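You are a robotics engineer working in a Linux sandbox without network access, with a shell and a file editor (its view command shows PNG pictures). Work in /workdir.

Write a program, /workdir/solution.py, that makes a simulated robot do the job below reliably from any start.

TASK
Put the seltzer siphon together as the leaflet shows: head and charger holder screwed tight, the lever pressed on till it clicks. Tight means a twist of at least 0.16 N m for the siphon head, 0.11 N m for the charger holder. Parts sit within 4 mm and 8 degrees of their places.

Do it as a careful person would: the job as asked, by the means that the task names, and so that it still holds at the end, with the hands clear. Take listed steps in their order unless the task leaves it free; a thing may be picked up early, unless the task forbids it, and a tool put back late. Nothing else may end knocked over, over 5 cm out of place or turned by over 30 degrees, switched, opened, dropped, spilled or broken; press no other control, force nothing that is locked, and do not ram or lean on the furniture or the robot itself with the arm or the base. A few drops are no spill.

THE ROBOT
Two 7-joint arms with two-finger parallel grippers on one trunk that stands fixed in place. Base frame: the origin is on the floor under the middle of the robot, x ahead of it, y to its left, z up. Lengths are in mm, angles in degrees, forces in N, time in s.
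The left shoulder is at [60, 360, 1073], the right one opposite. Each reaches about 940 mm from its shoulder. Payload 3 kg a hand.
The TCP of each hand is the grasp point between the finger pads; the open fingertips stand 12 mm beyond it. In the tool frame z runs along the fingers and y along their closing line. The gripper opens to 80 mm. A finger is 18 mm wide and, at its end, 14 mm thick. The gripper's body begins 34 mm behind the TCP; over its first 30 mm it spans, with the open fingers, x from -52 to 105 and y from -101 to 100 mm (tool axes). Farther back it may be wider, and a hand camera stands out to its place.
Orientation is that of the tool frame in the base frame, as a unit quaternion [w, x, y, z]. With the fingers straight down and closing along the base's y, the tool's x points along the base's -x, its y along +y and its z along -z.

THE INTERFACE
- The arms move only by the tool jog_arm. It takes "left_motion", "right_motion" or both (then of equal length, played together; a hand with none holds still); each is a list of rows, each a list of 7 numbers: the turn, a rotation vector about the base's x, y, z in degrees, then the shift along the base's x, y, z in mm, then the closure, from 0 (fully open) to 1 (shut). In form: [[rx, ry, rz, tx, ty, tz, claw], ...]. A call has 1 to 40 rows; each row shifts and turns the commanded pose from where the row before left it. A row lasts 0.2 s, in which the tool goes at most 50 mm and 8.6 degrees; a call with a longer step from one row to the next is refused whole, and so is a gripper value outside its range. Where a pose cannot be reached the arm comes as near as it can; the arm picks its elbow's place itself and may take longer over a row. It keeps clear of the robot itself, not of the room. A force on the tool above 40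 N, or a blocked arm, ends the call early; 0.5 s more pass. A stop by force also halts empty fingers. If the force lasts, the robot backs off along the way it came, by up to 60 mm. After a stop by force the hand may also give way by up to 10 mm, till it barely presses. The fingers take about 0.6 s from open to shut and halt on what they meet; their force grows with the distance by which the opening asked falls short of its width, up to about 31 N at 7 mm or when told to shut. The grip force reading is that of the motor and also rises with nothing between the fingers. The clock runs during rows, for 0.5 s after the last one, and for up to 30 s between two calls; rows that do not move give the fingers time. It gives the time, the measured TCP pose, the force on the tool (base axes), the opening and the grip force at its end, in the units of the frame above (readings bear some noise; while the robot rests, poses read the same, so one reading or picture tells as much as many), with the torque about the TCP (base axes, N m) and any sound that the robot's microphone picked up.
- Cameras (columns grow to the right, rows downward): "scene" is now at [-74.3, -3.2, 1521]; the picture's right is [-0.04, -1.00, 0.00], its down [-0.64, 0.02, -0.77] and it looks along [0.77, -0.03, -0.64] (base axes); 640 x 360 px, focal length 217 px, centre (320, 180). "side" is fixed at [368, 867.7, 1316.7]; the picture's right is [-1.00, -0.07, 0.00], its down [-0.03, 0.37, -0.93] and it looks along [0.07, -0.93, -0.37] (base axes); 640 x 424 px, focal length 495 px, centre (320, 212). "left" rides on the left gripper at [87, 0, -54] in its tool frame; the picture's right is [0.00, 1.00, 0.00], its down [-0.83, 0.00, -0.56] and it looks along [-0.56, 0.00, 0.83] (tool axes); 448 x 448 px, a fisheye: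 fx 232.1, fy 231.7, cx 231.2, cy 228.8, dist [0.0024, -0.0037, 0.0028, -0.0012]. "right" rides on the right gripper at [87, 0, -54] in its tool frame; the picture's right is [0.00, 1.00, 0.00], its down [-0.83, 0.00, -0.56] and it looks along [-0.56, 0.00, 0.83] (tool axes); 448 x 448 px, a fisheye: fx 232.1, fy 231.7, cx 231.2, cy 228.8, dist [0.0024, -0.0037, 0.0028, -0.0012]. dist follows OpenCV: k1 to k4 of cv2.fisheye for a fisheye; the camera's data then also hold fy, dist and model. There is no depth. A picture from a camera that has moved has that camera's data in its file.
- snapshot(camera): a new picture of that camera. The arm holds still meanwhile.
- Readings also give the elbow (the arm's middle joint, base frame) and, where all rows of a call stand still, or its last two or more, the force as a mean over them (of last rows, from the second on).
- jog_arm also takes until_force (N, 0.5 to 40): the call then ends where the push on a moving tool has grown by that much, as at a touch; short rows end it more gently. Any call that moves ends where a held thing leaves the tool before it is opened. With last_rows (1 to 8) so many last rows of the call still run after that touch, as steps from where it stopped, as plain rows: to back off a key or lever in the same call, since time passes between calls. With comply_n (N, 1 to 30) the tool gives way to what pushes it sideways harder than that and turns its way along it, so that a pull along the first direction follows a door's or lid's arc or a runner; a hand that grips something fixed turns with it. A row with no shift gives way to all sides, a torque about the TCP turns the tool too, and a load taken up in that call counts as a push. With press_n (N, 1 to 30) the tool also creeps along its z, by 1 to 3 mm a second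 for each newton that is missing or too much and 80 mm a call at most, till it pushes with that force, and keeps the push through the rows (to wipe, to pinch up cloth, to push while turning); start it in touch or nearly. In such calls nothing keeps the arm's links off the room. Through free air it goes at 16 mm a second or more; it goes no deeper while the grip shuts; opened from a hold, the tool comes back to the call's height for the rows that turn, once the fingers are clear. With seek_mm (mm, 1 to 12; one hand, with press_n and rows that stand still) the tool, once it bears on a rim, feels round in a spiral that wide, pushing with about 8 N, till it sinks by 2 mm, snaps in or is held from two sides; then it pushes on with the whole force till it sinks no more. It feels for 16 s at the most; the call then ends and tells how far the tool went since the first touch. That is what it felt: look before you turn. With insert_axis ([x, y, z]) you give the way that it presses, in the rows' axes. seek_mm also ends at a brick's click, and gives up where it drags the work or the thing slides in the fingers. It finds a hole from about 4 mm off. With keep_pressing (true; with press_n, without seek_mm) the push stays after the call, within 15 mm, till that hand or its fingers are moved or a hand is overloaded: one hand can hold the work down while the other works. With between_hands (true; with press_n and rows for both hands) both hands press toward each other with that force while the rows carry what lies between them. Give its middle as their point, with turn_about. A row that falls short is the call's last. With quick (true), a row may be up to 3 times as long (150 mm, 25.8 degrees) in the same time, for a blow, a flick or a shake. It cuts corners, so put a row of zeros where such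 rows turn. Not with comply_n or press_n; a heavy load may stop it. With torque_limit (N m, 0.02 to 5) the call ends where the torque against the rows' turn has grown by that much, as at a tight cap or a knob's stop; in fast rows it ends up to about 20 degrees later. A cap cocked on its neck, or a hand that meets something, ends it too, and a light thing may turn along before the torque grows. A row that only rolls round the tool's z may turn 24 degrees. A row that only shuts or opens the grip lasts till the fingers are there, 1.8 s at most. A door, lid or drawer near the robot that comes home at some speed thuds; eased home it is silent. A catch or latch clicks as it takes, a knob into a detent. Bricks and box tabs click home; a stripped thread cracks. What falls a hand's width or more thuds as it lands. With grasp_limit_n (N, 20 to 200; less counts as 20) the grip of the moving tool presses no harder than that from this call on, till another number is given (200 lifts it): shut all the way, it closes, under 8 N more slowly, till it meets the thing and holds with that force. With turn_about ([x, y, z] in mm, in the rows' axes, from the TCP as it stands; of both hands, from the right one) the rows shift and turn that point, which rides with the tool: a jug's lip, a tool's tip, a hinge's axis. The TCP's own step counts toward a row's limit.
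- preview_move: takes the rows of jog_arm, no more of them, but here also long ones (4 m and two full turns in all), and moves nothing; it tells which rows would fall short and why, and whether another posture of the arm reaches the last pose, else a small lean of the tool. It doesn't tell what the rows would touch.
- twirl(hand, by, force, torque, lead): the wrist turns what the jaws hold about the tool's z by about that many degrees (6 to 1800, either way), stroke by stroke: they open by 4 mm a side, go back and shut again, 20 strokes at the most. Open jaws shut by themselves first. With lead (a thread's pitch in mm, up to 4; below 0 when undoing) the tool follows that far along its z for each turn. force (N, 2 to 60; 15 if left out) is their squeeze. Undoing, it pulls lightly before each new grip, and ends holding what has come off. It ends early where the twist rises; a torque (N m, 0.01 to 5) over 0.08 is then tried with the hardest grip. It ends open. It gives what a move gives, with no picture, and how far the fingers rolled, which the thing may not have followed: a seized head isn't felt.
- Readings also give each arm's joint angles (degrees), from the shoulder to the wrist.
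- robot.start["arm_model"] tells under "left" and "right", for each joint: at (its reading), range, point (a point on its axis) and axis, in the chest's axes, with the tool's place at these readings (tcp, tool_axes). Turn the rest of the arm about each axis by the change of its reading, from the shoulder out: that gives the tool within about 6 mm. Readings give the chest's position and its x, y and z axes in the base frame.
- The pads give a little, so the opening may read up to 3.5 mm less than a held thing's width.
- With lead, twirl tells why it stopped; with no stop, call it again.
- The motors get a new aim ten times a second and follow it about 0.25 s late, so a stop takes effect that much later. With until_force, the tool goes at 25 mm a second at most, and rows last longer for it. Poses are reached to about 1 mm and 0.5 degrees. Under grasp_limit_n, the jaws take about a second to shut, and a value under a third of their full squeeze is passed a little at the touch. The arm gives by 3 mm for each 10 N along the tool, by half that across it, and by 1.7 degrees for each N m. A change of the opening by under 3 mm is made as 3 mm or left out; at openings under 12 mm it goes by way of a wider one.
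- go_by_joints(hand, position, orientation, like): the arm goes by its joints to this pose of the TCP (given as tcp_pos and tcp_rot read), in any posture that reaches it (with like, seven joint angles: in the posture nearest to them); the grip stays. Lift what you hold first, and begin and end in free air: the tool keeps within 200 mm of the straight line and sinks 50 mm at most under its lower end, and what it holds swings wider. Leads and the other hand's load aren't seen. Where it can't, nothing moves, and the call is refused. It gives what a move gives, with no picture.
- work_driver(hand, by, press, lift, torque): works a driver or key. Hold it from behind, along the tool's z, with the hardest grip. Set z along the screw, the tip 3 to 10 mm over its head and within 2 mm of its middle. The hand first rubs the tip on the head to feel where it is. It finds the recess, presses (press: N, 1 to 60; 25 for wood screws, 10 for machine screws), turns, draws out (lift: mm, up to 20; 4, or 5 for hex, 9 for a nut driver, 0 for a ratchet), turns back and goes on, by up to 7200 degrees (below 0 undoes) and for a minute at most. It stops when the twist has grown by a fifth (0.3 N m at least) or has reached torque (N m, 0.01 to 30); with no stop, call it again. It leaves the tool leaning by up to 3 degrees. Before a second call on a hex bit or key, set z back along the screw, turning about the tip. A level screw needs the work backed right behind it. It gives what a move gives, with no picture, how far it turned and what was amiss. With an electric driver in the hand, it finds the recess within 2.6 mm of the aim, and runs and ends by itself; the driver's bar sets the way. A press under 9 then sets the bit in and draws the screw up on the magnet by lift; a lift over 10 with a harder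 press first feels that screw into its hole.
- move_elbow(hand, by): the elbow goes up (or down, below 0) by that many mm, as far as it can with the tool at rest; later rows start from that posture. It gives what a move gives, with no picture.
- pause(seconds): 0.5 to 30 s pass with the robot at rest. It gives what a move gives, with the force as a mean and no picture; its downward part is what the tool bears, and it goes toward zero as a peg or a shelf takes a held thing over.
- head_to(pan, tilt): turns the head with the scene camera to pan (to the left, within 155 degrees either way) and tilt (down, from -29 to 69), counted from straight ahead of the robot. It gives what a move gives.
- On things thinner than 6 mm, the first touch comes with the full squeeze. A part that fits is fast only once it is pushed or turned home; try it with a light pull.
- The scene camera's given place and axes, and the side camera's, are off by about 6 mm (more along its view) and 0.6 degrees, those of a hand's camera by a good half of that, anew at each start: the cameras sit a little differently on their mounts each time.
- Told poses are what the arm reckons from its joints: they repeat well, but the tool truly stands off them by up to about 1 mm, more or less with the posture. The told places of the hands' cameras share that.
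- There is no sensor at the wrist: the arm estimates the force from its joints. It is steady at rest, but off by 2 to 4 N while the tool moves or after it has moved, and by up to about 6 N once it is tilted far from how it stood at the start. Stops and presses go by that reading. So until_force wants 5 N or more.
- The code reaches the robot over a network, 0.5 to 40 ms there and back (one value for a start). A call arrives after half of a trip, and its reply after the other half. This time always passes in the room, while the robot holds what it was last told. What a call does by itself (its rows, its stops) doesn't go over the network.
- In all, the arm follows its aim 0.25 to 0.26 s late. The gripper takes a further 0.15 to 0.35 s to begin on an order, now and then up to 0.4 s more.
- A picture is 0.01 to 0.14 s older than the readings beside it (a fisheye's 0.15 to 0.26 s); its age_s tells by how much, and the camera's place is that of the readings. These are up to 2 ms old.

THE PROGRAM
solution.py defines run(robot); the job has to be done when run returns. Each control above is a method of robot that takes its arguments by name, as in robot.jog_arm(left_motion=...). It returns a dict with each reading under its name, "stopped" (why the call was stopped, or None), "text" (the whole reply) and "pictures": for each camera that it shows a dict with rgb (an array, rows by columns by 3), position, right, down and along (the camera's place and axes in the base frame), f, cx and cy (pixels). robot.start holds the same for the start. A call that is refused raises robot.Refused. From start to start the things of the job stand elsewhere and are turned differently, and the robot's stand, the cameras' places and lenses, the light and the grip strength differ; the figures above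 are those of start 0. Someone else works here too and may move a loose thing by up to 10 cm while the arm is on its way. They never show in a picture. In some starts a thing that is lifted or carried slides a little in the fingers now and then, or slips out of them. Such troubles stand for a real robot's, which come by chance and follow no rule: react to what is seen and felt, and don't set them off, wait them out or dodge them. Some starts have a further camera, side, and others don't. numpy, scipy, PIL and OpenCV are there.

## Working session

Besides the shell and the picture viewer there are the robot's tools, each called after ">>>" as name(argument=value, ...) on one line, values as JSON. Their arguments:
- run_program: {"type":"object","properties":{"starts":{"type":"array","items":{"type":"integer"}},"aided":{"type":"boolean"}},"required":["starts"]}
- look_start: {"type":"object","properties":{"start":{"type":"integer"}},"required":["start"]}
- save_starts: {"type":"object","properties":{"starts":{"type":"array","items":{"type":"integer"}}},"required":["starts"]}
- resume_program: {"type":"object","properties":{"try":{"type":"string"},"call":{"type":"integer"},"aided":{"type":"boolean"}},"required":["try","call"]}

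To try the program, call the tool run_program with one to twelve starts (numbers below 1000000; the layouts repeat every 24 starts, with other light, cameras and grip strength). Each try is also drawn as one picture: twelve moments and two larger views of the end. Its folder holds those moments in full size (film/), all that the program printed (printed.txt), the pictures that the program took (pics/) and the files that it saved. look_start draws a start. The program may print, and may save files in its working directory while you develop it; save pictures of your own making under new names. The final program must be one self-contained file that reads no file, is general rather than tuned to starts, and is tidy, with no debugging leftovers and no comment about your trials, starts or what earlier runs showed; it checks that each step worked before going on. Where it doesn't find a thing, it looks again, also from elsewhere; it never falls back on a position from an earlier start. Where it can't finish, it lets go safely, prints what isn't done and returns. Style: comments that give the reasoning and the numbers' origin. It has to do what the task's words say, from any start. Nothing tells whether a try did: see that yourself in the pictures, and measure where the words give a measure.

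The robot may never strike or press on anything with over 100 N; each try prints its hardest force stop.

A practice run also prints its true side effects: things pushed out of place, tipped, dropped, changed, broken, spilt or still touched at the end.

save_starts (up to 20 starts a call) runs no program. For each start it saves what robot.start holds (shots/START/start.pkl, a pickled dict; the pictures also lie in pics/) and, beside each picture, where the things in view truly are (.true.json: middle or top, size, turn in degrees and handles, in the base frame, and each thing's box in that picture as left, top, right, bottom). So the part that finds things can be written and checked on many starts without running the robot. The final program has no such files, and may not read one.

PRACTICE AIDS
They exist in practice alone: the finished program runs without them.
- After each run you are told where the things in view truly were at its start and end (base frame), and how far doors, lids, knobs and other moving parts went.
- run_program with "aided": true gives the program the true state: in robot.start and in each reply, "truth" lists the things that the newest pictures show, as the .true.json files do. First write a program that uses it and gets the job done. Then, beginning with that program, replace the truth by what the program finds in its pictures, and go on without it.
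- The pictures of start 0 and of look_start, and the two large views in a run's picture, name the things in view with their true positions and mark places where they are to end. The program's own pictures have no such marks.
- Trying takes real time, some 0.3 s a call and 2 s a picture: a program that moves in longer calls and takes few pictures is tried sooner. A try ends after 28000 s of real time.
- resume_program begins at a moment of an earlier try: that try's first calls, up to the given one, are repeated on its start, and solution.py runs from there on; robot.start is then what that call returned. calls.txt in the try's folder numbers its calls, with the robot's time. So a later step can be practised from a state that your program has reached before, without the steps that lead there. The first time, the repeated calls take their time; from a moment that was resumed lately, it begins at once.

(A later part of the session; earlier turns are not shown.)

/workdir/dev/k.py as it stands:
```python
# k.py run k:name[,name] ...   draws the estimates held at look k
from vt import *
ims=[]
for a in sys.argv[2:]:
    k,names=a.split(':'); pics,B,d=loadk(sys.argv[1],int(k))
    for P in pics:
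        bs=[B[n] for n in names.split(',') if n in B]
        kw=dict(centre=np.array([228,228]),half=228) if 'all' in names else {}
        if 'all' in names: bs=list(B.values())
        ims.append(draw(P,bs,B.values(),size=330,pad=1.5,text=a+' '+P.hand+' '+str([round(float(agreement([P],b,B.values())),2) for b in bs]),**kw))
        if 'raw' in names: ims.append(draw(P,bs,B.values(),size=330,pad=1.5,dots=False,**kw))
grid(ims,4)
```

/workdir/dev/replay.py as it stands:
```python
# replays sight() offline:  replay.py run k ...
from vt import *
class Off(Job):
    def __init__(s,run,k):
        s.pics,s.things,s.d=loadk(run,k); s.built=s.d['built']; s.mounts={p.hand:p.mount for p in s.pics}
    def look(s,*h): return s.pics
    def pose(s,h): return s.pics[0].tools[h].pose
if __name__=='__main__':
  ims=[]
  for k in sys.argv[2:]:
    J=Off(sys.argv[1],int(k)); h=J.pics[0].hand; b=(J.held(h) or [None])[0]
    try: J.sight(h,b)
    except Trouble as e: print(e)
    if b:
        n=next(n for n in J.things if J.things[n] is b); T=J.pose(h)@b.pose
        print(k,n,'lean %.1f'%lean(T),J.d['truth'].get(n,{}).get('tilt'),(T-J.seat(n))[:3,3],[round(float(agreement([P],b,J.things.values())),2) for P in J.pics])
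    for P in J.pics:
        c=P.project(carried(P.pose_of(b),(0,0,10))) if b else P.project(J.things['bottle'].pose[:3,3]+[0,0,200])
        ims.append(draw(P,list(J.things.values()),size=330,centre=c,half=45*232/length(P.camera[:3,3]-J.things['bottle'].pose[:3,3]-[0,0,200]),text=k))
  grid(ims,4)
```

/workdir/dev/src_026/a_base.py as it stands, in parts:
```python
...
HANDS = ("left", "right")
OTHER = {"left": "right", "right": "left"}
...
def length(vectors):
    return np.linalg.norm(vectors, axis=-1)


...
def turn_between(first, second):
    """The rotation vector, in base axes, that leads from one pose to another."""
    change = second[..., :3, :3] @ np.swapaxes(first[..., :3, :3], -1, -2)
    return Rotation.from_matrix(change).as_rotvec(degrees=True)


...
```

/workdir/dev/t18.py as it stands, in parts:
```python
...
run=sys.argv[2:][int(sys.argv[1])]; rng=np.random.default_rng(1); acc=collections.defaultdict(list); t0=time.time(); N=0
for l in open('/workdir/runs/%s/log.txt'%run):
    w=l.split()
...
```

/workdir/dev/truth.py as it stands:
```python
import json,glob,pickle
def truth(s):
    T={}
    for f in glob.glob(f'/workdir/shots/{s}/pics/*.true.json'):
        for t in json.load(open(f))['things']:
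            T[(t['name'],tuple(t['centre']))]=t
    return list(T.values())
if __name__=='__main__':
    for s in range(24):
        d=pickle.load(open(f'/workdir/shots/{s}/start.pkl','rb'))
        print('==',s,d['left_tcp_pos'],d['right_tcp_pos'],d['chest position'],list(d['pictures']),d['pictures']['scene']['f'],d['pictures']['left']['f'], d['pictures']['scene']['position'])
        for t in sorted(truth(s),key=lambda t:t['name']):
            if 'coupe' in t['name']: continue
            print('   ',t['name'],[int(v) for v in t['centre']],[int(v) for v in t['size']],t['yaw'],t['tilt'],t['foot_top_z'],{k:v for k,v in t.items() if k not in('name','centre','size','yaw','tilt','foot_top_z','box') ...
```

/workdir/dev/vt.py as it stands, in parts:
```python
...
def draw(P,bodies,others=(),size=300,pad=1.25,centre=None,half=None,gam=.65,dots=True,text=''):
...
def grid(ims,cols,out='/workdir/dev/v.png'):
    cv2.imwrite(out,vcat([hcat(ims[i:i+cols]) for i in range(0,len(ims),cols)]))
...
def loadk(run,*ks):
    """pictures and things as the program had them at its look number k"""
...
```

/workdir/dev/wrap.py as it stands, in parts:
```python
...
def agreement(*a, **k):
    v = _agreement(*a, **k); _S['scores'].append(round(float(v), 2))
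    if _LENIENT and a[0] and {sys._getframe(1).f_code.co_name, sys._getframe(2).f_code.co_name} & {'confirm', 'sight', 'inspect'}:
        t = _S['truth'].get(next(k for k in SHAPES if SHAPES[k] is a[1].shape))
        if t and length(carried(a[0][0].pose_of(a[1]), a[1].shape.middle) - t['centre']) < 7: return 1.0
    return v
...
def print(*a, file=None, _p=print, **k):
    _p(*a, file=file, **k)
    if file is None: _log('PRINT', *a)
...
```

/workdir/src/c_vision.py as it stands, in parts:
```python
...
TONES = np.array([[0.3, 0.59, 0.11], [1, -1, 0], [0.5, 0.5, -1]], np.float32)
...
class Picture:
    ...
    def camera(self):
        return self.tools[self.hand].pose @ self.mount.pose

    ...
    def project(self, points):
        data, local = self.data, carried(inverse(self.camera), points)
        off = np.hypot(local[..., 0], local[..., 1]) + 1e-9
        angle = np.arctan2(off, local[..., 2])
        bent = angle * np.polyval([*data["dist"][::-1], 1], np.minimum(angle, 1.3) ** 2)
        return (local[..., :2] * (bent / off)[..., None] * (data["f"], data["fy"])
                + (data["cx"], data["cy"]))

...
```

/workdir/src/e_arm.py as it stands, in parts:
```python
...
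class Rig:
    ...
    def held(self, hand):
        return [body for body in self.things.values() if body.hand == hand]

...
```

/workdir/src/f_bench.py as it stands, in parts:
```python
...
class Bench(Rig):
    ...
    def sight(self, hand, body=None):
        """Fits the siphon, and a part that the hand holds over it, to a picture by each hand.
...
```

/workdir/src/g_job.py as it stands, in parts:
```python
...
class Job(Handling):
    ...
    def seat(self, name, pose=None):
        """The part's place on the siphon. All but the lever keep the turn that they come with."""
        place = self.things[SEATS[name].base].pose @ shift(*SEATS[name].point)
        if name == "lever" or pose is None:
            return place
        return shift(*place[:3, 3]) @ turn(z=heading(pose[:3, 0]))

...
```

>>> run_program(starts=[0,2,3,4,5,6,7,8], aided=true)

```text
start 0: the program ran to its end; ended at 957 s after 510 calls; force stops 0; side effects: none; picture: runs/029_start0/film.png
truly, at the start (base frame, mm): siphon body middle [806.0, -127.0, 819.0], turned 88.0 degrees; neck sleeve middle [830.0, 164.0, 779.0], turned -88.0 degrees; red seal middle [718.0, -38.0, 752.0], turned -102.0 degrees; riser tube middle [831.0, 109.0, 825.0], turned -88.0 degrees; soda charger middle [701.0, 162.0, 762.0], turned -98.0 degrees; siphon head middle [845.0, -272.0, 762.0], turned 6.0 degrees; siphon lever middle [708.0, -306.0, 738.0], turned -167.0 degrees; charger holder middle [841.0, -32.0, 746.0], turned 176.0 degrees; gold-rimmed coupe middle [785.0, 305.0, 774.0], turned -90.0 degrees; gold-rimmed coupe middle [685.0, 400.0, 774.0], turned -90.0 degrees
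truly, at the end (base frame, mm): siphon body middle [643.0, 78.0, 819.0], turned 172.0 degrees; neck sleeve middle [643.0, 78.0, 882.0], turned -69.0 degrees; red seal middle [644.0, 77.0, 914.0], turned -48.0 degrees; riser tube middle [643.0, 76.0, 846.0], turned 50.0 degrees; soda charger middle [605.0, 89.0, 950.0], turned 10.0 degrees; siphon head middle [635.0, 100.0, 928.0], turned 73.0 degrees; siphon lever middle [636.0, 58.0, 959.0], turned 73.0 degrees; charger holder middle [605.0, 90.0, 962.0], turned -57.0 degrees; gold-rimmed coupe middle [685.0, 400.0, 774.0], turned -90.0 degrees; gold-rimmed coupe middle [685.0, 495.0, 774.0], turned -90.0 degrees; gold-rimmed coupe middle [785.0, 400.0, 774.0], turned -90.0 degrees; gold-rimmed coupe middle [785.0, 305.0, 774.0], turned -90.0 degrees; gold-rimmed coupe middle [785.0, 495.0, 774.0], turned -90.0 degrees
holder: the bottle isn't where it was
holder: the bottle isn't where it was
holder: the bottle isn't where it was
The siphon is put together.

start 2: the program ran to its end; ended at 648 s after 386 calls; force stops 0; side effects: none; picture: runs/029_start2/film.png
truly, at the start (base frame, mm): siphon body middle [597.0, -19.0, 819.0], turned -67.0 degrees; neck sleeve middle [845.0, 64.0, 779.0], turned -102.0 degrees; red seal middle [726.0, 55.0, 752.0], turned -76.0 degrees; riser tube middle [835.0, 9.0, 825.0], turned -102.0 degrees; soda charger middle [676.0, -172.0, 762.0], turned -17.0 degrees; siphon head middle [724.0, -83.0, 762.0], turned -166.0 degrees; siphon lever middle [817.0, -146.0, 738.0], turned 74.0 degrees; charger holder middle [788.0, -219.0, 746.0], turned 162.0 degrees; gold-rimmed coupe middle [735.0, 305.0, 774.0], turned -90.0 degrees; drying peg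 middle [726.0, 55.0, 743.0], turned -76.0 degrees; gold-rimmed coupe middle [635.0, 400.0, 774.0], turned -90.0 degrees
truly, at the end (base frame, mm): siphon body middle [602.0, -20.0, 819.0], turned -74.0 degrees; neck sleeve middle [602.0, -19.0, 882.0], turned -72.0 degrees; red seal middle [603.0, -19.0, 914.0], turned 25.0 degrees; riser tube middle [603.0, -19.0, 846.0], turned -121.0 degrees; soda charger middle [640.0, -31.0, 950.0], turned 15.0 degrees; siphon head middle [610.0, -42.0, 928.0], turned -106.0 degrees; siphon lever middle [608.0, 1.0, 959.0], turned -107.0 degrees; charger holder middle [640.0, -31.0, 962.0], turned -59.0 degrees; gold-rimmed coupe middle [635.0, 400.0, 774.0], turned -90.0 degrees; gold-rimmed coupe middle [635.0, 495.0, 774.0], turned -90.0 degrees; gold-rimmed coupe middle [735.0, 400.0, 774.0], turned -90.0 degrees; gold-rimmed coupe middle [735.0, 495.0, 774.0], turned -90.0 degrees; gold-rimmed coupe middle [735.0, 305.0, 774.0], turned -90.0 degrees
The siphon is put together.

start 3: the program ran to its end; ended at 680 s after 396 calls; force stops 0; side effects: none; picture: runs/029_start3/film.png
truly, at the start (base frame, mm): siphon body middle [609.0, 140.0, 819.0], turned 47.0 degrees; neck sleeve middle [815.0, 179.0, 779.0], turned -112.0 degrees; red seal middle [632.0, -2.0, 752.0], turned -83.0 degrees; riser tube middle [796.0, 127.0, 825.0], turned -112.0 degrees; soda charger middle [880.0, -133.0, 762.0], turned 17.0 degrees; siphon head middle [718.0, -53.0, 762.0], turned 93.0 degrees; siphon lever middle [752.0, -198.0, 738.0], turned 179.0 degrees; charger holder middle [747.0, -333.0, 746.0], turned -111.0 degrees; gold-rimmed coupe middle [635.0, 450.0, 774.0], turned -90.0 degrees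; gold-rimmed coupe middle [735.0, 355.0, 774.0], turned -90.0 degrees; drying peg middle [632.0, -2.0, 743.0], turned -83.0 degrees; gold-rimmed coupe middle [735.0, 450.0, 774.0], turned -90.0 degrees; gold-rimmed coupe middle [635.0, 545.0, 774.0], turned -90.0 degrees
truly, at the end (base frame, mm): siphon body middle [613.0, 139.0, 819.0], turned 45.0 degrees; neck sleeve middle [613.0, 138.0, 882.0], turned -59.0 degrees; riser tube middle [614.0, 139.0, 846.0], turned 8.0 degrees; soda charger middle [574.0, 145.0, 950.0], turned 26.0 degrees; siphon head middle [603.0, 160.0, 928.0], turned 80.0 degrees; siphon lever middle [609.0, 118.0, 959.0], turned 80.0 degrees; charger holder middle [574.0, 145.0, 962.0], turned -42.0 degrees; gold-rimmed coupe middle [635.0, 450.0, 774.0], turned -90.0 degrees; gold-rimmed coupe middle [635.0, 545.0, 774.0], turned -90.0 degrees; gold-rimmed coupe middle [735.0, 355.0, 774.0], turned -90.0 degrees; gold-rimmed coupe middle [735.0, 450.0, 774.0], turned -90.0 degrees; gold-rimmed coupe middle [735.0, 545.0, 774.0], turned -90.0 degrees; dark shelf ring middle [660.0, -600.0, 747.0], turned -90.0 degrees; shelf rest middle [660.0, -600.0, 736.0], turned -90.0 degrees
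tube: the tube doesn't sit in its place
The siphon is put together.

start 4: the program ran to its end; ended at 616 s after 337 calls; force stops 0; side effects: none; picture: runs/029_start4/film.png
truly, at the start (base frame, mm): siphon body middle [752.0, -95.0, 819.0], turned 120.0 degrees; neck sleeve middle [854.0, 127.0, 779.0], turned -106.0 degrees; red seal middle [646.0, 36.0, 752.0], turned -121.0 degrees; riser tube middle [839.0, 74.0, 825.0], turned -106.0 degrees; soda charger middle [580.0, -49.0, 762.0], turned 50.0 degrees; siphon head middle [779.0, -313.0, 762.0], turned -134.0 degrees; siphon lever middle [600.0, -270.0, 738.0], turned 10.0 degrees; charger holder middle [601.0, -121.0, 746.0], turned -49.0 degrees; drying peg middle [646.0, 36.0, 743.0], turned -121.0 degrees; gold-rimmed coupe middle [735.0, 305.0, 774.0], turned -90.0 degrees; drying block middle [839.0, 74.0, 750.0], turned -106.0 degrees; gold-rimmed coupe middle [635.0, 400.0, 774.0], turned -90.0 degrees; gold-rimmed coupe middle [735.0, 400.0, 774.0], turned -90.0 degrees; gold-rimmed coupe middle [835.0, 400.0, 774.0], turned -90.0 degrees
truly, at the end (base frame, mm): siphon body middle [600.0, 138.0, 819.0], turned -154.0 degrees; neck sleeve middle [601.0, 138.0, 882.0], turned -72.0 degrees; red seal middle [601.0, 140.0, 914.0], turned 170.0 degrees; riser tube middle [601.0, 140.0, 846.0], turned -112.0 degrees; soda charger middle [600.0, 178.0, 950.0], turned 90.0 degrees; siphon head middle [619.0, 152.0, 928.0], turned 0.0 degrees; siphon lever middle [579.0, 139.0, 959.0], turned -1.0 degrees; charger holder middle [600.0, 178.0, 962.0], turned -100.0 degrees; gold-rimmed coupe middle [635.0, 400.0, 774.0], turned -90.0 degrees; gold-rimmed coupe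 middle [635.0, 495.0, 774.0], turned -90.0 degrees; gold-rimmed coupe middle [735.0, 400.0, 774.0], turned -90.0 degrees; gold-rimmed coupe middle [735.0, 305.0, 774.0], turned -90.0 degrees; gold-rimmed coupe middle [735.0, 495.0, 774.0], turned -90.0 degrees
The siphon is put together.

start 5: the program ran to its end; ended at 653 s after 357 calls; force stops 0; side effects: none; picture: runs/029_start5/film.png
truly, at the start (base frame, mm): siphon body middle [765.0, -4.0, 819.0], turned -49.0 degrees; neck sleeve middle [766.0, 212.0, 779.0], turned -67.0 degrees; red seal middle [662.0, 47.0, 752.0], turned -117.0 degrees; riser tube middle [788.0, 162.0, 825.0], turned -67.0 degrees; soda charger middle [823.0, -91.0, 762.0], turned -166.0 degrees; siphon head middle [651.0, -91.0, 762.0], turned -178.0 degrees; siphon lever middle [687.0, 147.0, 738.0], turned -61.0 degrees; charger holder middle [765.0, -147.0, 746.0], turned -75.0 degrees; drying peg middle [662.0, 47.0, 743.0], turned -117.0 degrees; gold-rimmed coupe middle [735.0, 405.0, 774.0], turned -90.0 degrees; gold-rimmed coupe middle [635.0, 500.0, 774.0], turned -90.0 degrees; drying block middle [788.0, 162.0, 750.0], turned -67.0 degrees
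truly, at the end (base frame, mm): siphon body middle [766.0, -5.0, 819.0], turned -48.0 degrees; neck sleeve middle [765.0, -6.0, 882.0], turned 12.0 degrees; red seal middle [765.0, -6.0, 914.0], turned -43.0 degrees; riser tube middle [766.0, -7.0, 846.0], turned -151.0 degrees; siphon head middle [744.0, -16.0, 928.0], turned 171.0 degrees; siphon lever middle [787.0, -8.0, 959.0], turned 171.0 degrees; charger holder middle [759.0, -44.0, 962.0], turned -149.0 degrees; gold-rimmed coupe middle [635.0, 500.0, 774.0], turned -90.0 degrees; gold-rimmed coupe middle [735.0, 405.0, 774.0], turned -90.0 degrees; gold-rimmed coupe middle [635.0, 595.0, 774.0], turned -90.0 degrees; gold-rimmed coupe middle [735.0, 500.0, 774.0], turned -90.0 degrees; dark shelf ring middle [660.0, -550.0, 747.0], turned -90.0 degrees; shelf rest middle [660.0, -550.0, 736.0], turned -90.0 degrees; gold-rimmed coupe middle [735.0, 595.0, 774.0], turned -90.0 degrees
head: no free way for the left hand
The siphon is put together.

start 6: the program ran to its end; ended at 683 s after 400 calls; force stops 0; side effects: none; picture: runs/029_start6/film.png
truly, at the start (base frame, mm): siphon body middle [805.0, -63.0, 819.0], turned -105.0 degrees; neck sleeve middle [813.0, 152.0, 779.0], turned -94.0 degrees; red seal middle [736.0, 56.0, 752.0], turned -104.0 degrees; riser tube middle [810.0, 97.0, 825.0], turned -94.0 degrees; soda charger middle [671.0, -74.0, 762.0], turned 125.0 degrees; siphon head middle [776.0, -308.0, 762.0], turned 43.0 degrees; siphon lever middle [655.0, 5.0, 738.0], turned 177.0 degrees; charger holder middle [696.0, -142.0, 746.0], turned -9.0 degrees; gold-rimmed coupe middle [735.0, 355.0, 774.0], turned -90.0 degrees; gold-rimmed coupe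 middle [635.0, 450.0, 774.0], turned -90.0 degrees; gold-rimmed coupe middle [735.0, 450.0, 774.0], turned -90.0 degrees
truly, at the end (base frame, mm): siphon body middle [599.0, 181.0, 819.0], turned -66.0 degrees; neck sleeve middle [599.0, 181.0, 882.0], turned -65.0 degrees; red seal middle [599.0, 181.0, 914.0], turned 55.0 degrees; riser tube middle [600.0, 180.0, 847.0], turned 41.0 degrees; soda charger middle [560.0, 185.0, 950.0], turned 175.0 degrees; siphon head middle [587.0, 201.0, 928.0], turned 84.0 degrees; siphon lever middle [597.0, 160.0, 959.0], turned 83.0 degrees; charger holder middle [560.0, 185.0, 962.0], turned 158.0 degrees; gold-rimmed coupe middle [635.0, 450.0, 774.0], turned -90.0 degrees; gold-rimmed coupe middle [635.0, 545.0, 774.0], turned -90.0 degrees; gold-rimmed coupe middle [735.0, 355.0, 774.0], turned -90.0 degrees; gold-rimmed coupe middle [735.0, 450.0, 774.0], turned -90.0 degrees; gold-rimmed coupe middle [735.0, 545.0, 774.0], turned -90.0 degrees; dark shelf ring middle [660.0, -600.0, 747.0], turned -90.0 degrees; shelf rest middle [660.0, -600.0, 736.0], turned -90.0 degrees
The siphon is put together.

start 7: the program ran to its end; ended at 721 s after 389 calls; force stops 0; side effects: none; picture: runs/029_start7/film.png
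truly, at the start (base frame, mm): siphon body middle [720.0, -72.0, 819.0], turned -124.0 degrees; neck sleeve middle [799.0, 183.0, 779.0], turned -53.0 degrees; red seal middle [644.0, 92.0, 752.0], turned -108.0 degrees; riser tube middle [833.0, 139.0, 825.0], turned -53.0 degrees; soda charger middle [620.0, 12.0, 762.0], turned -113.0 degrees; siphon head middle [736.0, -220.0, 762.0], turned -149.0 degrees; siphon lever middle [726.0, -395.0, 738.0], turned 42.0 degrees; charger holder middle [852.0, -247.0, 746.0], turned 51.0 degrees; gold-rimmed coupe middle [735.0, 355.0, 774.0], turned -90.0 degrees; drying peg middle [644.0, 92.0, 743.0], turned -108.0 degrees; gold-rimmed coupe middle [635.0, 450.0, 774.0], turned -90.0 degrees; gold-rimmed coupe middle [735.0, 450.0, 774.0], turned -90.0 degrees; drying block middle [832.0, 139.0, 750.0], turned -53.0 degrees; gold-rimmed coupe middle [835.0, 450.0, 774.0], turned -90.0 degrees; gold-rimmed coupe middle [635.0, 545.0, 774.0], turned -90.0 degrees; gold-rimmed coupe middle [735.0, 545.0, 774.0], turned -90.0 degrees
truly, at the end (base frame, mm): siphon body middle [601.0, -99.0, 819.0], turned -33.0 degrees; neck sleeve middle [601.0, -100.0, 882.0], turned 106.0 degrees; red seal middle [600.0, -100.0, 914.0], turned -81.0 degrees; riser tube middle [601.0, -100.0, 846.0], turned -93.0 degrees; soda charger middle [637.0, -115.0, 950.0], turned -70.0 degrees; siphon head middle [606.0, -122.0, 928.0], turned -114.0 degrees; siphon lever middle [609.0, -79.0, 959.0], turned -114.0 degrees; charger holder middle [637.0, -115.0, 962.0], turned 116.0 degrees; gold-rimmed coupe middle [635.0, 450.0, 774.0], turned -90.0 degrees; gold-rimmed coupe middle [635.0, 545.0, 774.0], turned -90.0 degrees; gold-rimmed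 coupe middle [735.0, 355.0, 774.0], turned -90.0 degrees; gold-rimmed coupe middle [735.0, 450.0, 774.0], turned -90.0 degrees; gold-rimmed coupe middle [735.0, 545.0, 774.0], turned -90.0 degrees; dark shelf ring middle [660.0, -600.0, 747.0], turned -90.0 degrees; shelf rest middle [660.0, -600.0, 736.0], turned -90.0 degrees
head: the bottle isn't where it was
The siphon is put together.

start 8: the program ran to its end; ended at 680 s after 369 calls; force stops 0; side effects: none; picture: runs/029_start8/film.png
truly, at the start (base frame, mm): siphon body middle [649.0, -303.0, 819.0], turned 19.0 degrees; neck sleeve middle [768.0, 68.0, 779.0], turned -67.0 degrees; red seal middle [682.0, 49.0, 752.0], turned -84.0 degrees; riser tube middle [789.0, 17.0, 825.0], turned -67.0 degrees; soda charger middle [828.0, 151.0, 762.0], turned -146.0 degrees; siphon head middle [796.0, -276.0, 762.0], turned 94.0 degrees; siphon lever middle [685.0, -160.0, 738.0], turned 66.0 degrees; charger holder middle [776.0, -113.0, 746.0], turned 12.0 degrees; gold-rimmed coupe middle [635.0, 545.0, 774.0], turned -90.0 degrees; gold-rimmed coupe middle [635.0, 450.0, 774.0], turned -90.0 degrees
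truly, at the end (base frame, mm): siphon body middle [601.0, -44.0, 819.0], turned 101.0 degrees; neck sleeve middle [600.0, -45.0, 882.0], turned 95.0 degrees; riser tube middle [601.0, -43.0, 846.0], turned 98.0 degrees; siphon head middle [598.0, -20.0, 928.0], turned 61.0 degrees; siphon lever middle [591.0, -62.0, 959.0], turned 61.0 degrees; charger holder middle [566.0, -25.0, 962.0], turned 88.0 degrees; gold-rimmed coupe middle [635.0, 450.0, 774.0], turned -90.0 degrees; gold-rimmed coupe middle [635.0, 545.0, 774.0], turned -90.0 degrees; gold-rimmed coupe middle [735.0, 355.0, 774.0], turned -90.0 degrees; gold-rimmed coupe middle [735.0, 450.0, 774.0], turned -90.0 degrees; gold-rimmed coupe middle [735.0, 545.0, 774.0], turned -90.0 degrees; dark shelf ring middle [660.0, -600.0, 747.0], turned -90.0 degrees; shelf rest middle [660.0, -600.0, 736.0], turned -90.0 degrees
The siphon is put together.
```

```bash
cd /workdir/dev && cat > sum.py <<'E'
# compact digest of runs: sum.py 029 [starts]
import sys,glob,re,numpy as np
for d in sorted(glob.glob('/workdir/runs/%s_start*'%sys.argv[1]),key=lambda s:int(s.split('start')[1])):
    if sys.argv[2:] and d.split('start')[1] not in sys.argv[2:]: continue
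    L=open(d+'/log.txt').read().split('\n'); out=[]; cur=''
    for l in L:
        w=l.split()
        if len(w)<3: continue
        sc=re.findall(r'\[([\d., ]+)\]$',l); sc=[float(x) for x in sc[0].split(',')] if sc and w[2] in('confirm','sight','inspect') else []
        if w[2]=='take': cur=w[3]; out.append('|'+cur[:3]+':'+w[4][0])
        if w[2]=='PRINT' and 'together' not in l: out.append('<%s %s>'%(w[0],' '.join(w[4:])))
        if w[2]=='survey' and '[]' not in l[:50]: out.append('MISSING'+l.split('missing')[1].split('edge')[0])
        if w[2]=='confirm' and sc and sc[0]<.55: out.append('conf(%s %s %.2f)'%(w[3],w[5][:6],sc[0]))
        if w[2]=='sight' and sc and sc[0]<.6: out.append('bot(%s %.2f)'%(w[3],sc[0]))
        if w[2]=='sight' and sc[1:] and max(sc[1:])<.55: out.append('held(%s %.2f)'%(w[3],max(sc[1:])))
        if 'slid' in l:
            v=np.array(re.findall(r'slid \[([^\]]*)\]',l)[0].split(),float)
            if abs(v).max()>3.5 and not any(o.startswith('slid') for o in out[-2:]): out.append('slid(%s %s)'%(w[3],' '.join('%.0f'%x for x in v)))
        if w[2]=='sank':
            h=re.findall(r'sank \[(?:np.float64\()?([-\d.]+)',l); out.append('v'+(h[0] if h and float(h[0])>-50 else ''))
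        if w[2]=='inspect':
            v=np.array(re.findall(r'off \[([^\]]*)\]',l)[0].split(),float); t=float(re.findall(r'turn ([\d.]+)',l)[0])
            if 'False' in l or np.hypot(*v[:2])>2.2 or v[2]<-2 or t>3.5 or sc[0]<.55: out.append('insp(%s %s t%.0f %.2f)'%(w[3][:3],v,t,sc[0]))
        if w[2]=='stroke' and (',' in l and l.count(',')>1 or 'True' in l): out.append('%s%s'%(w[5],l[l.rindex('['):].replace(' ','')))
        if w[2]=='!' and 'as much as was asked' not in l and 'torque grew' not in l and 'snap' not in l: out.append('!%s(%s)'%(w[0],' '.join(w[3:])[:170]))
        if w[2]=='end;': out.append(' '.join([w[1]]+w[3:]))
    print(d.split('_')[-1],*out)
E
python3 sum.py 029
```

```text
start0 |bot:r v |sle:l v9.5 |sea:r v0.7 |tub:l v-1.1 insp(tub [ 1.6 -2.4 -0.1] t1 0.84) |hea:r v6.9 721[0.21,0.22,0.52,0.62,-0.08] |lev:r v-1.7 |cha:l v-0.4 |hol:r v |hol:r v12.1 v3.4 conf(k62 bottle 0.18) <c312 the bottle isn't where it was> conf(k79 bottle 0.33) <c358 the bottle isn't where it was> conf(k96 bottle 0.20) <c404 the bottle isn't where it was> conf(k113 bottle 0.45) 723[0.01,0.3,0.64,0.04] t957 real 1693 cpu 62
start2 |sle:l v8.6 |sea:l v1.4 |tub:l v-2.2 |hea:r v7.7 29[-0.19,-0.03,-0.03,-0.03,-0.03,-0.1,-0.16,-0.12] 718[-0.07,0.21,0.5,-0.15] |lev:r v-2.3 |cha:r v0.5 |hol:r slid(k49 4 0 3 0 -5 0) v12.8 v12.9 v12.9 v3.9 conf(k67 holder 0.50) conf(k68 holder 0.52) 727[-0.11,0.24,0.36,-0.01] insp(lev [ 0.4 -0.3 -2.2] t2 0.52) t648 real 1436 cpu 37
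start3 |sle:l slid(k12 -4 -3 -0 -1 1 -1) v8.1 |sea:r v1.3 |tub:l v-1.6 insp(tub [ 3.8 -0.7 -1.1] t1 0.83) <c103 the tube doesn't sit in its place> |tub:l v-0.7 insp(tub [ 2.6 -1.8 -1.2] t1 0.80) |hea:r v19.9 v6.4 720[0.03,0.4,-0.08] |lev:r v-2.1 |cha:r v-0.2 |hol:r v2.7 724[-0.07,0.03,0.33,-0.16] t680 real 1371 cpu 33
start4 |bot:r v |sle:l v10.6 |sea:r v1.0 insp(sea [-0.1  2.4 -1.6] t0 0.94) |tub:l v-0.2 |hea:r v7.1 729[0.08,0.3,0.6,0.15] |lev:r v-1.4 |cha:l v0.0 |hol:r v1.8 721[0.11,0.52,0.1] t616 real 1434 cpu 31
start5 |sle:l v9.8 |sea:r v1.3 insp(sea [ 2.  -2.  -1.1] t0 0.86) |tub:l v-1.0 |hea:r v5.9 <c144 no free way for the left hand> 726[0.07,0.47,-0.03] |lev:l slid(k50 0 -0 -2 0 4 1) v-3.4 |cha:r v-0.3 conf(k57 holder 0.54) |hol:r v3.0 725[0.06,0.3,0.45,-0.07] t653 real 1467 cpu 36
start6 |bot:r v |sle:l slid(k13 -3 -4 -2 -2 2 0) v6.5 |sea:l v1.4 |tub:l v1.6 |hea:r v7.5 721[0.08,0.46,-0.03] |lev:r slid(k41 -0 0 -1 0 2 -6) v-1.0 |cha:l v0.2 |hol:r v12.2 v12.5 v12.4 slid(k63 0 -1 4 -1 0 -1) v3.8 727[0.08,0.45,0.23] 731[0.21,0.31,0.53,0.88,0.17] t683 real 1509 cpu 37
start7 |bot:r v |sle:l v7.9 |sea:l v1.9 |tub:l v-0.4 |hea:r v7.1 conf(k32 bottle 0.32) <c140 the bottle isn't where it was> conf(k41 bottle 0.40) 719[0.09,0.3,0.7,0.0] |lev:r v |lev:r v-2.5 |cha:l v-0.3 |hol:r v |hol:l v3.8 727[0.11,0.37,0.57,-0.04] t721 real 1464 cpu 47
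start8 |bot:r v |sle:l v8.3 |sea:l v0.9 |tub:l v0.7 insp(tub [ 0.6  2.2 -0.8] t1 0.79) |hea:r v6.7 718[0.32,0.56,0.79,0.16] |lev:r v-2.8 |cha:l v-0.6 |hol:r v |hol:l v3.8 conf(k61 holder 0.47) conf(k63 holder 0.51) 776[0.28,0.58,0.58,0.8,0.27] t680 real 1429 cpu 39
```

```bash
cd /workdir/dev && cat > k2.py <<'E'
# k2.py run:k:name[,name|all|raw] ...   like k.py but over several runs
from vt import *
ims=[]
for a in sys.argv[1:]:
    run,k,names=a.split(':'); pics,B,d=loadk(run.replace('s','_start'),int(k))
    for P in pics:
        bs=[B[n] for n in names.split(',') if n in B]
        kw=dict(centre=np.array([228,228]),half=228) if 'all' in names else {}
        ims.append(draw(P,bs or list(B.values()),B.values(),size=300,pad=1.5,text=a+' '+P.hand[0]+' '+str([round(float(agreement([P],b,B.values())),2) for b in bs]),**kw))
        if 'raw' in names: ims.append(draw(P,bs or list(B.values()),B.values(),size=300,pad=1.5,dots=False,**kw))
grid(ims,4)
E
python3 k2.py 029s0:62:bottle,all 029s0:113:bottle,all 029s7:32:bottle,all 029s2:67:holder,all 029s3:10:sleeve 029s3:11:sleeve 029s3:12:sleeve; grep -A8 "k10 " ../runs/029_start3/log.txt | cut -c1-200 | head -6;  grep -B3 -A2 "no free" ../runs/029_start5/log.txt | cut -c1-200
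```

```text
c28 t60  confirm k10 l sleeve err[0.2 5.4 0.5] [0.81]
c30 t63 take sleeve left cost 1.6 at [814.6 185.1 809.8 -66.6   0.3 -23.6] op 31.2 31.7
c35 t71  sight k11 bottle err[ 1.   1.5 -0.2] | sleeve err[ 0.9  1.7 -0.4] lean 1.2/1 slid [-3.4 -2.8 -0.5 -0.6  0.8 -0.6] [0.88, 0.8, 0.79]
c39 t74  sight k12 bottle err[ 1.2  1.4 -0.2] | sleeve err[ 1.2  1.3 -0.2] lean 0.3/1 slid [-4.  -2.9 -0.5 -0.6  1.3 -0.9] [0.9, 0.88, 0.88]
c41 t75    ! l stopped in row 29 (left hand): the force on the tool changed by as much as was asked; the commanded pose now l  F [-1.1, 1.2, 0.9] 
c41 t81  sank [np.float64(8.1)] at [605.8 142.1 921.4 -12.5   0.4 -22.9] op 31.2
c135 t225  confirm k32 l head err[ 0.4 -0.8  0.7] dyaw 0.2 [0.85]
c144 t244  stroke head turned 190 tight False z 982.3 [0.09, 0.15]
c144 t244  stroke head turned 190 tight None z 982.3 
c144 t244 PRINT head: no free way for the left hand
c170 t300 survey k40 missing [] edge 538.0 strangers 16233 bottle err[ 0.5 -0.9 -0.2]; rack@[787.4 161.5 730. ]; peg@[661.9  46.1 730. ]; head err[ 0.  -0.8  0. ] dyaw 0.2; holder err[ 0.  -1.5 -0.4] 
c172 t308  confirm k41 r bottle err[-1.8 -1.6 -0.2] [0.6]
```

View /workdir/dev/v.png

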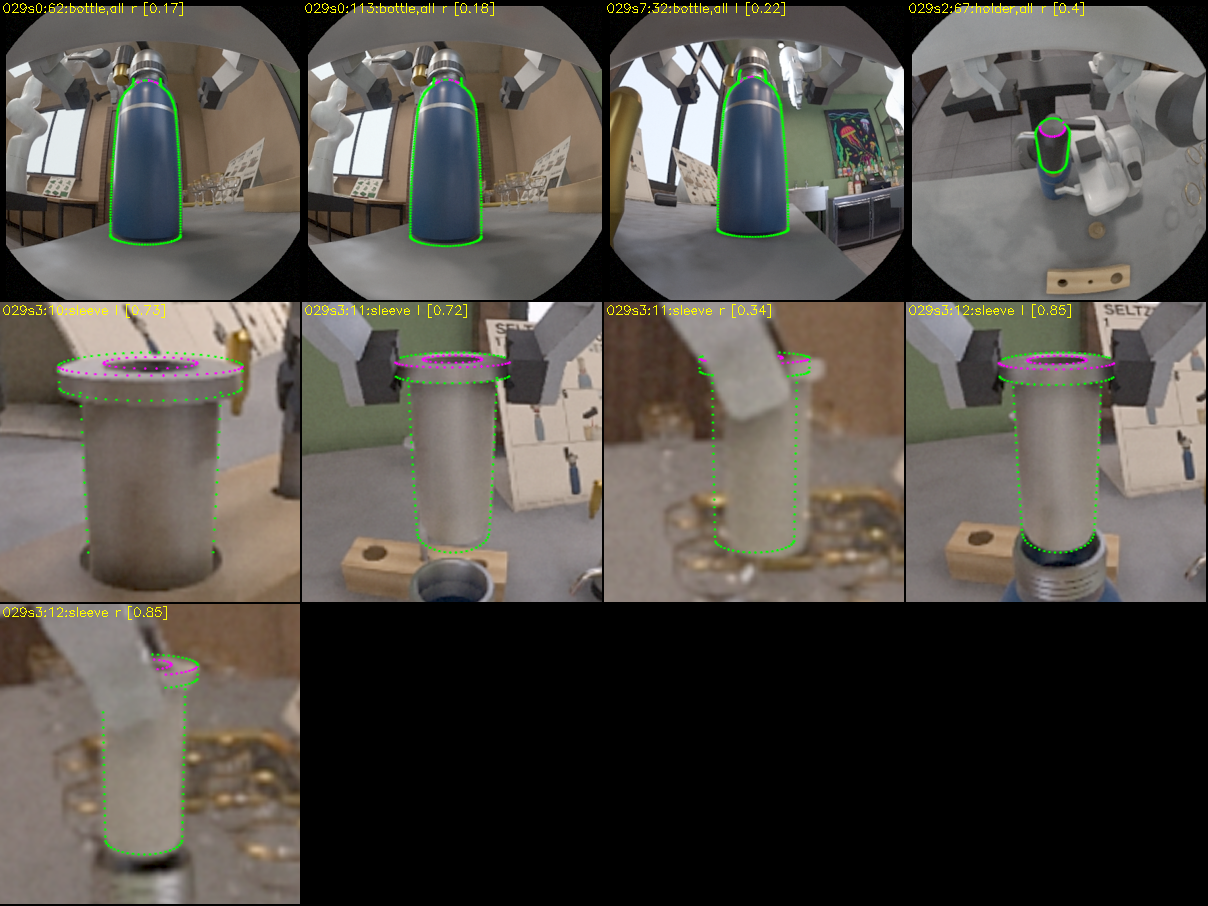

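```bash
cd /workdir/dev && for s in 2 6; do awk '/take holder/{f=1} f&&/inspect/{exit} f' ../runs/029_start$s/log.txt | grep -B2 "sank" | grep -v '^--' | sed 's/stopped in row.*F \[/F[/; s/np.float64//' | cut -c1-190; done
python3 - <<'E'
from vt import *
for run in('029_start0','029_start7'):
  o={h:[] for h in HANDS}
  for k in list(range(1,34,2))+[32,62]:
    pics,B,d=loadk(run,k)
    for P in pics:
        g=np.median((P.data['rgb'][100:300,100:300]+1e-3)/((P.tones@np.linalg.inv(TONES.T))[100:300,100:300]+1e-5),(0,1)); o[P.hand].append('%d:%d,%d,%d'%(k,*g))
  print(*o['right']); print(*o['left'])
E
```

```text
c266 t461  sight k51 head err[0.9 2.8 0.3] dyaw -0.1 | holder err[-0.2  0.8 -0.6] lean 0.7/2 slid [ 0.9  0.3  1.8  0.3 -1.3 -0.1] [0.93, 0.74, 0.74, 0.74, 0.74, 0.61, 0.58]
c268 t462    ! r F[2.6, 2.5, 0.6] 
c268 t463  sank [(12.8)] at [642.9 -28.5 983.1 120.2  -0.3 -53.5] op 30.4
c282 t474  sight k55 head err[0.3 4.  0.3] dyaw -0.2 | holder err[-0.5  1.4 -0. ] lean 0.6/1 slid [ 1.9  0.1  1.7  0.3 -1.3 -0.4] [0.91, 0.79, 0.79]
c284 t475    ! r F[2.1, 2.4, 0.7] 
c284 t476  sank [(12.9)] at [644.  -28.1 983.3 120.2  -0.3 -53.5] op 30.4
c298 t487  sight k59 head err[0.6 3.7 0.3] dyaw 0.1 | holder err[-0.7  1.6 -0.8] lean 0.3/1 slid [ 1.6  0.2  1.8  0.5 -1.4 -0.3] [0.91, 0.74, 0.74, 0.78, 0.78, 0.56, 0.62]
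c300 t488    ! r F[1.7, 1.8, 1.4] 
c300 t490  sank [(12.9)] at [642.5 -27.6 983.2 120.2  -0.3 -53.5] op 30.4
c314 t500  sight k63 head err[0.7 3.  0.3] dyaw 0.1 | holder err[-0.7  1.  -0.9] lean 0.3/1 slid [ 1.2  0.1  1.7  0.3 -1.1 -0.2] [0.9, 0.79, 0.79]
c316 t501    ! r F[2.9, 2.1, -0.4] 
c316 t504  sank [(3.9)] at [642.1 -31.1 974.3 120.1  -0.2 -53.8] op 30.4
c271 t476  sight k54 head err[1.4 1.7 0.3] dyaw -0.7 | holder err[ 0.8 -0.7 -0.7] lean 0.2/1 slid [ 0.4 -0.2  2.4 -0.2 -0.1 -0.1] [0.94, 0.71, 0.72, 0.68, 0.72, 0.55, 0.36]
c273 t477    ! r F[3.9, 1.4, -1.8] 
c273 t479  sank [(12.2)] at [556.9 184.3 981.2 169.2  -0.6  66. ] op 30.5
c287 t490  sight k58 head err[0.8 1.7 0.3] dyaw -0.5 | holder err[ 0.5 -0.1 -0.8] slid [ 0.4 -0.3  2.9 -0.5  0.  -0.2] [0.96, 0.64, 0.64, 0.59, 0.64, 0.55, 0.36]
c289 t491    ! r F[5.2, 2.0, 0.0] 
c289 t492  sank [(12.5)] at [558.6 183.9 981.  169.3  -0.6  66. ] op 30.5
c303 t504  sight k62 head err[0.9 1.7 0.3] dyaw -0.7 | holder err[-0.  -0.5 -0.5] slid [ 0.3 -0.6  2.6 -0.7  0.1 -0.7] [0.97, 0.69, 0.69, 0.67, 0.69, 0.58, 0.34]
c305 t505    ! r F[3.7, 1.6, -1.6] 
c305 t507  sank [(12.4)] at [556.3 185.5 981.3 169.   -0.7  66.2] op 30.5
c319 t518  sight k66 head err[0.7 1.1 0.3] dyaw -0.2 | holder err[ 0.3 -0.8 -0.6] slid [ 0.2 -0.8  2.8 -0.9 -0.  -1.4] [0.94, 0.67, 0.68, 0.67, 0.67, 0.56, 0.36]
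c321 t519    ! r F[3.8, 1.0, -0.1] 
c321 t522  sank [(3.8)] at [555.9 183.4 972.5 168.9  -1.2  66. ] op 30.2
5:115,115,114 7:76,74,72 9:109,107,105 13:83,80,77 15:89,86,82 17:96,92,92 19:89,84,82 21:95,91,88 25:97,93,90 27:95,92,90 29:107,107,106 31:98,93,90 33:89,86,83 32:86,82,80 62:69,59,46
1:96,85,79 3:112,102,95 11:113,102,93 13:113,103,97 15:108,98,92 19:95,86,81 21:112,101,95 23:100,90,83 25:95,87,81 27:98,89,84 31:104,94,88 33:101,92,86 32:104,94,89
5:108,106,106 7:93,87,86 9:96,92,93 13:90,85,85 15:77,72,72 19:86,81,81 23:86,81,79 25:87,82,81 27:91,87,87 29:102,96,94 31:95,89,87
1:81,75,74 3:92,86,84 11:82,76,73 13:84,79,78 15:86,81,80 17:83,79,80 19:83,78,78 21:80,76,75 23:86,82,82 25:86,82,83 29:84,80,81 31:88,83,84 33:84,80,79 32:41,39,54 62:77,73,73
```

```bash
cd /workdir/dev && cat > k3.py <<'E'
# k3.py run:k ...   replays sight and draws the top of the siphon
from replay import *
ims=[]
for a in sys.argv[1:]:
    run,k,*o=a.split(':'); J=Off(run.replace('s','_start'),int(k)); h=J.pics[0].hand; b=(J.held(h) or [None])[0]; T0=J.pose(OTHER[h]).copy()
    try: J.sight(h,b)
    except Trouble as e: print(e)
    print(a,'watcher moved',(J.pose(OTHER[h])-T0)[:3,3],turn_between(T0,J.pose(OTHER[h])),'bottle err',J.things['bottle'].middle-J.d['truth']['bottle']['centre'] if J.d['truth'] else '')
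    for P in J.pics:
        c=J.things['bottle'].pose[:3,3]+[0,0,float(o[0]) if o else 210]
        ims.append(draw(P,list(J.things.values()),size=500,centre=P.project(c),half=85*232/length(P.camera[:3,3]-c),text=a))
grid(ims,2 if len(ims)<5 else 3)
E
python3 k3.py 029s2:55 029s6:58
```

```text
029s2:55 watcher moved [-2.54  2.14  1.61] [-0.14 -0.02  0.25] bottle err [-0.14  3.18 -0.2 ]
029s6:58 watcher moved [0.06 3.55 1.72] [ 0.15 -0.06  0.04] bottle err [ 0.3   2.34 -0.2 ]
```

View /workdir/dev/v.png

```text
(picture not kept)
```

```bash
cd /workdir/dev && python3 - <<'E'
from replay import *
for run,ks in(('029_start2',range(49,64)),('029_start6',range(52,59))):
  for k in ks:
    J=Off(run,k); h=J.pics[0].hand; b=J.held(h)[0]
    o0=(J.pose(h)@b.pose-J.seat('holder'))[:3,3]; J.sight(h,b); T=J.pose(h)@b.pose
    t=J.d['truth']
    print(k,'tool',J.pose(h)[:3,3],'before',o0,'after',(T-J.seat('holder'))[:3,3],'seat',J.seat('holder')[:2,3],'true',t['holder']['centre'],t.get('charger',{}).get('centre'))
E
sed -n '/^27[5-9] /p;/^28[0-4] /p' ../runs/029_start2/reads.txt | sed 's/left_.*right_tcp_pos/R/; s/right_joint.*//; s/right_//g'
```

```text
49 tool [ 643.25  -26.49 1024.35] before [ 1.01  1.   53.92] after [-1.06  4.81 54.87] seat [640.8 -25.9] true [640.0, -26.0, 1017.0] [640.0, -28.0, 950.0]
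50 tool [644.26 -27.5  986.78] before [ 1.31  1.5  16.92] after [ 2.9  -1.15 16.43] seat [640.3  -25.23] true [642.0, -28.0, 979.0] [640.0, -28.0, 950.0]
51 tool [643.98 -27.14 986.68] before [ 1.5   1.03 16.48] after [ 1.54  0.92 16.33] seat [640.87 -26.02] true [641.0, -27.0, 979.0] [640.0, -28.0, 950.0]
52 tool [ 644.29  -27.31 1047.63] before [ 1.87  1.05 77.29] after [ 1.92  0.61 77.  ] seat [640.52 -24.81] true [641.0, -27.0, 1040.0] [640.0, -28.0, 950.0]
53 tool [ 644.14  -26.23 1025.01] before [ 1.78  1.68 54.39] after [ 1.7   1.98 54.64] seat [640.87 -25.63] true [641.0, -26.0, 1017.0] [640.0, -28.0, 950.0]
54 tool [644.16 -26.64 988.13] before [ 1.72  1.9  17.78] after [ 2.08  1.92 17.74] seat [640.34 -25.33] true [641.0, -26.0, 980.0] [640.0, -28.0, 950.0]
55 tool [645.18 -27.56 987.97] before [ 2.77  1.02 17.6 ] after [ 2.69  0.89 17.61] seat [640.23 -24.89] true [642.0, -27.0, 980.0] [640.0, -28.0, 950.0]
56 tool [ 645.17  -27.23 1047.33] before [ 3.    0.89 76.93] after [ 2.98  0.98 76.62] seat [640.63 -25.53] true [642.0, -27.0, 1040.0] [640.0, -28.0, 950.0]
57 tool [ 644.37  -26.42 1025.42] before [ 2.17  1.77 54.71] after [ 2.01  2.08 55.02] seat [640.73 -25.76] true [641.0, -26.0, 1018.0] [640.0, -28.0, 950.0]
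58 tool [643.83 -27.35 988.5 ] before [ 1.49  1.47 18.12] after [ 1.59  1.32 18.27] seat [640.52 -25.53] true [641.0, -27.0, 981.0] [640.0, -28.0, 950.0]
59 tool [642.84 -26.15 988.41] before [ 0.59  2.52 18.17] after [ 0.46  2.21 18.14] seat [640.52 -25.09] true [640.0, -26.0, 981.0] [640.0, -28.0, 950.0]
60 tool [ 643.44  -25.63 1047.42] before [ 1.06  2.41 77.12] after [ 1.    2.79 76.68] seat [641.01 -26.08] true [640.0, -25.0, 1040.0] [640.0, -28.0, 950.0]
61 tool [ 644.56  -27.51 1025.68] before [ 2.11  0.9  54.95] after [ 2.24  0.63 55.26] seat [640.79 -25.66] true [642.0, -27.0, 1018.0] [640.0, -28.0, 950.0]
62 tool [643.78 -27.15 987.54] before [ 1.14  1.34 17.16] after [ 1.36  1.64 17.13] seat [640.26 -25.42] true [641.0, -26.0, 980.0] [640.0, -28.0, 950.0]
63 tool [642.73 -28.35 987.5 ] before [ 0.65  0.44 17.08] after [ 0.61  0.38 17.06] seat [640.61 -25.81] true [640.0, -28.0, 980.0] [640.0, -28.0, 950.0]
52 tool [ 555.34  183.24 1045.92] before [-0.92  1.55 74.5 ] after [-1.89 -1.03 76.42] seat [560.79 183.52] true [558.0, 181.0, 1039.0] [560.0, 181.0, 950.0]
53 tool [ 557.48  186.46 1023.8 ] before [ 0.24  2.37 54.3 ] after [ 0.18  2.6  55.44] seat [560.78 183.2 ] true [560.0, 184.0, 1017.0] [560.0, 181.0, 950.0]
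54 tool [557.72 186.06 985.81] before [ 0.44  2.2  17.45] after [ 0.38  1.78 16.76] seat [560.86 183.51] true [560.0, 184.0, 979.0] [560.0, 181.0, 950.0]
55 tool [ 557.33  186.37 1045.9 ] before [-0.02  2.42 76.84] after [ 1.13  2.52 77.61] seat [559.62 183.38] true [560.0, 184.0, 1039.0] [560.0, 181.0, 950.0]
56 tool [ 556.26  186.47 1022.8 ] before [ 0.04  2.3  54.51] after [-0.98  2.3  53.94] seat [560.59 183.35] true [559.0, 184.0, 1016.0] [560.0, 181.0, 950.0]
57 tool [557.17 185.52 987.3 ] before [-0.02  1.65 18.44] after [ 0.15  1.64 18.49] seat [560.44 183.31] true [560.0, 183.0, 981.0] [560.0, 181.0, 950.0]
58 tool [558.26 186.44 987.1 ] before [ 1.24  2.57 18.29] after [ 1.42  2.41 18.55] seat [560.32 183.41] true [561.0, 184.0, 981.0] [560.0, 181.0, 950.0]
276 jog_arm time 469.6 R [642.2, -28.7, 1025.6] tcp_rot [-0.231, 0.773, -0.444, -0.39] contact_force [1.1, 2.1, 0.8] moment [-0.4, -0.01, 0.15] opening 30.4 grip_force 31.3 
277 jog_arm time 472.5 R [642.4, -28.1, 988.8] tcp_rot [-0.231, 0.773, -0.444, -0.39] contact_force [1.9, 1.8, 0.7] mean force [1.97, 1.98, 0.6] moment [-0.39, -0.03, 0.18] opening 30.4 grip_force 31.4 
280 jog_arm time 473.8 R [643.4, -29.1, 988.8] tcp_rot [-0.229, 0.771, -0.445, -0.394] contact_force [1.2, 2.1, -0.3] moment [-0.25, -0.08, 0.18] opening 30.4 grip_force 30.9 
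283 jog_arm time 474.8 R [643.4, -28.2, 988.9] tcp_rot [-0.227, 0.774, -0.445, -0.389] contact_force [1.8, 1.3, -1.0] moment [-0.27, 0.03, 0.15] opening 30.4 grip_force 30.5 
284 jog_arm time 476.4 R [644.0, -28.1, 983.3] tcp_rot [-0.227, 0.774, -0.445, -0.389] contact_force [2.1, 2.4, 0.7] moment [-0.47, 0.04, 0.25] opening 30.4 grip_force 31.0 
```

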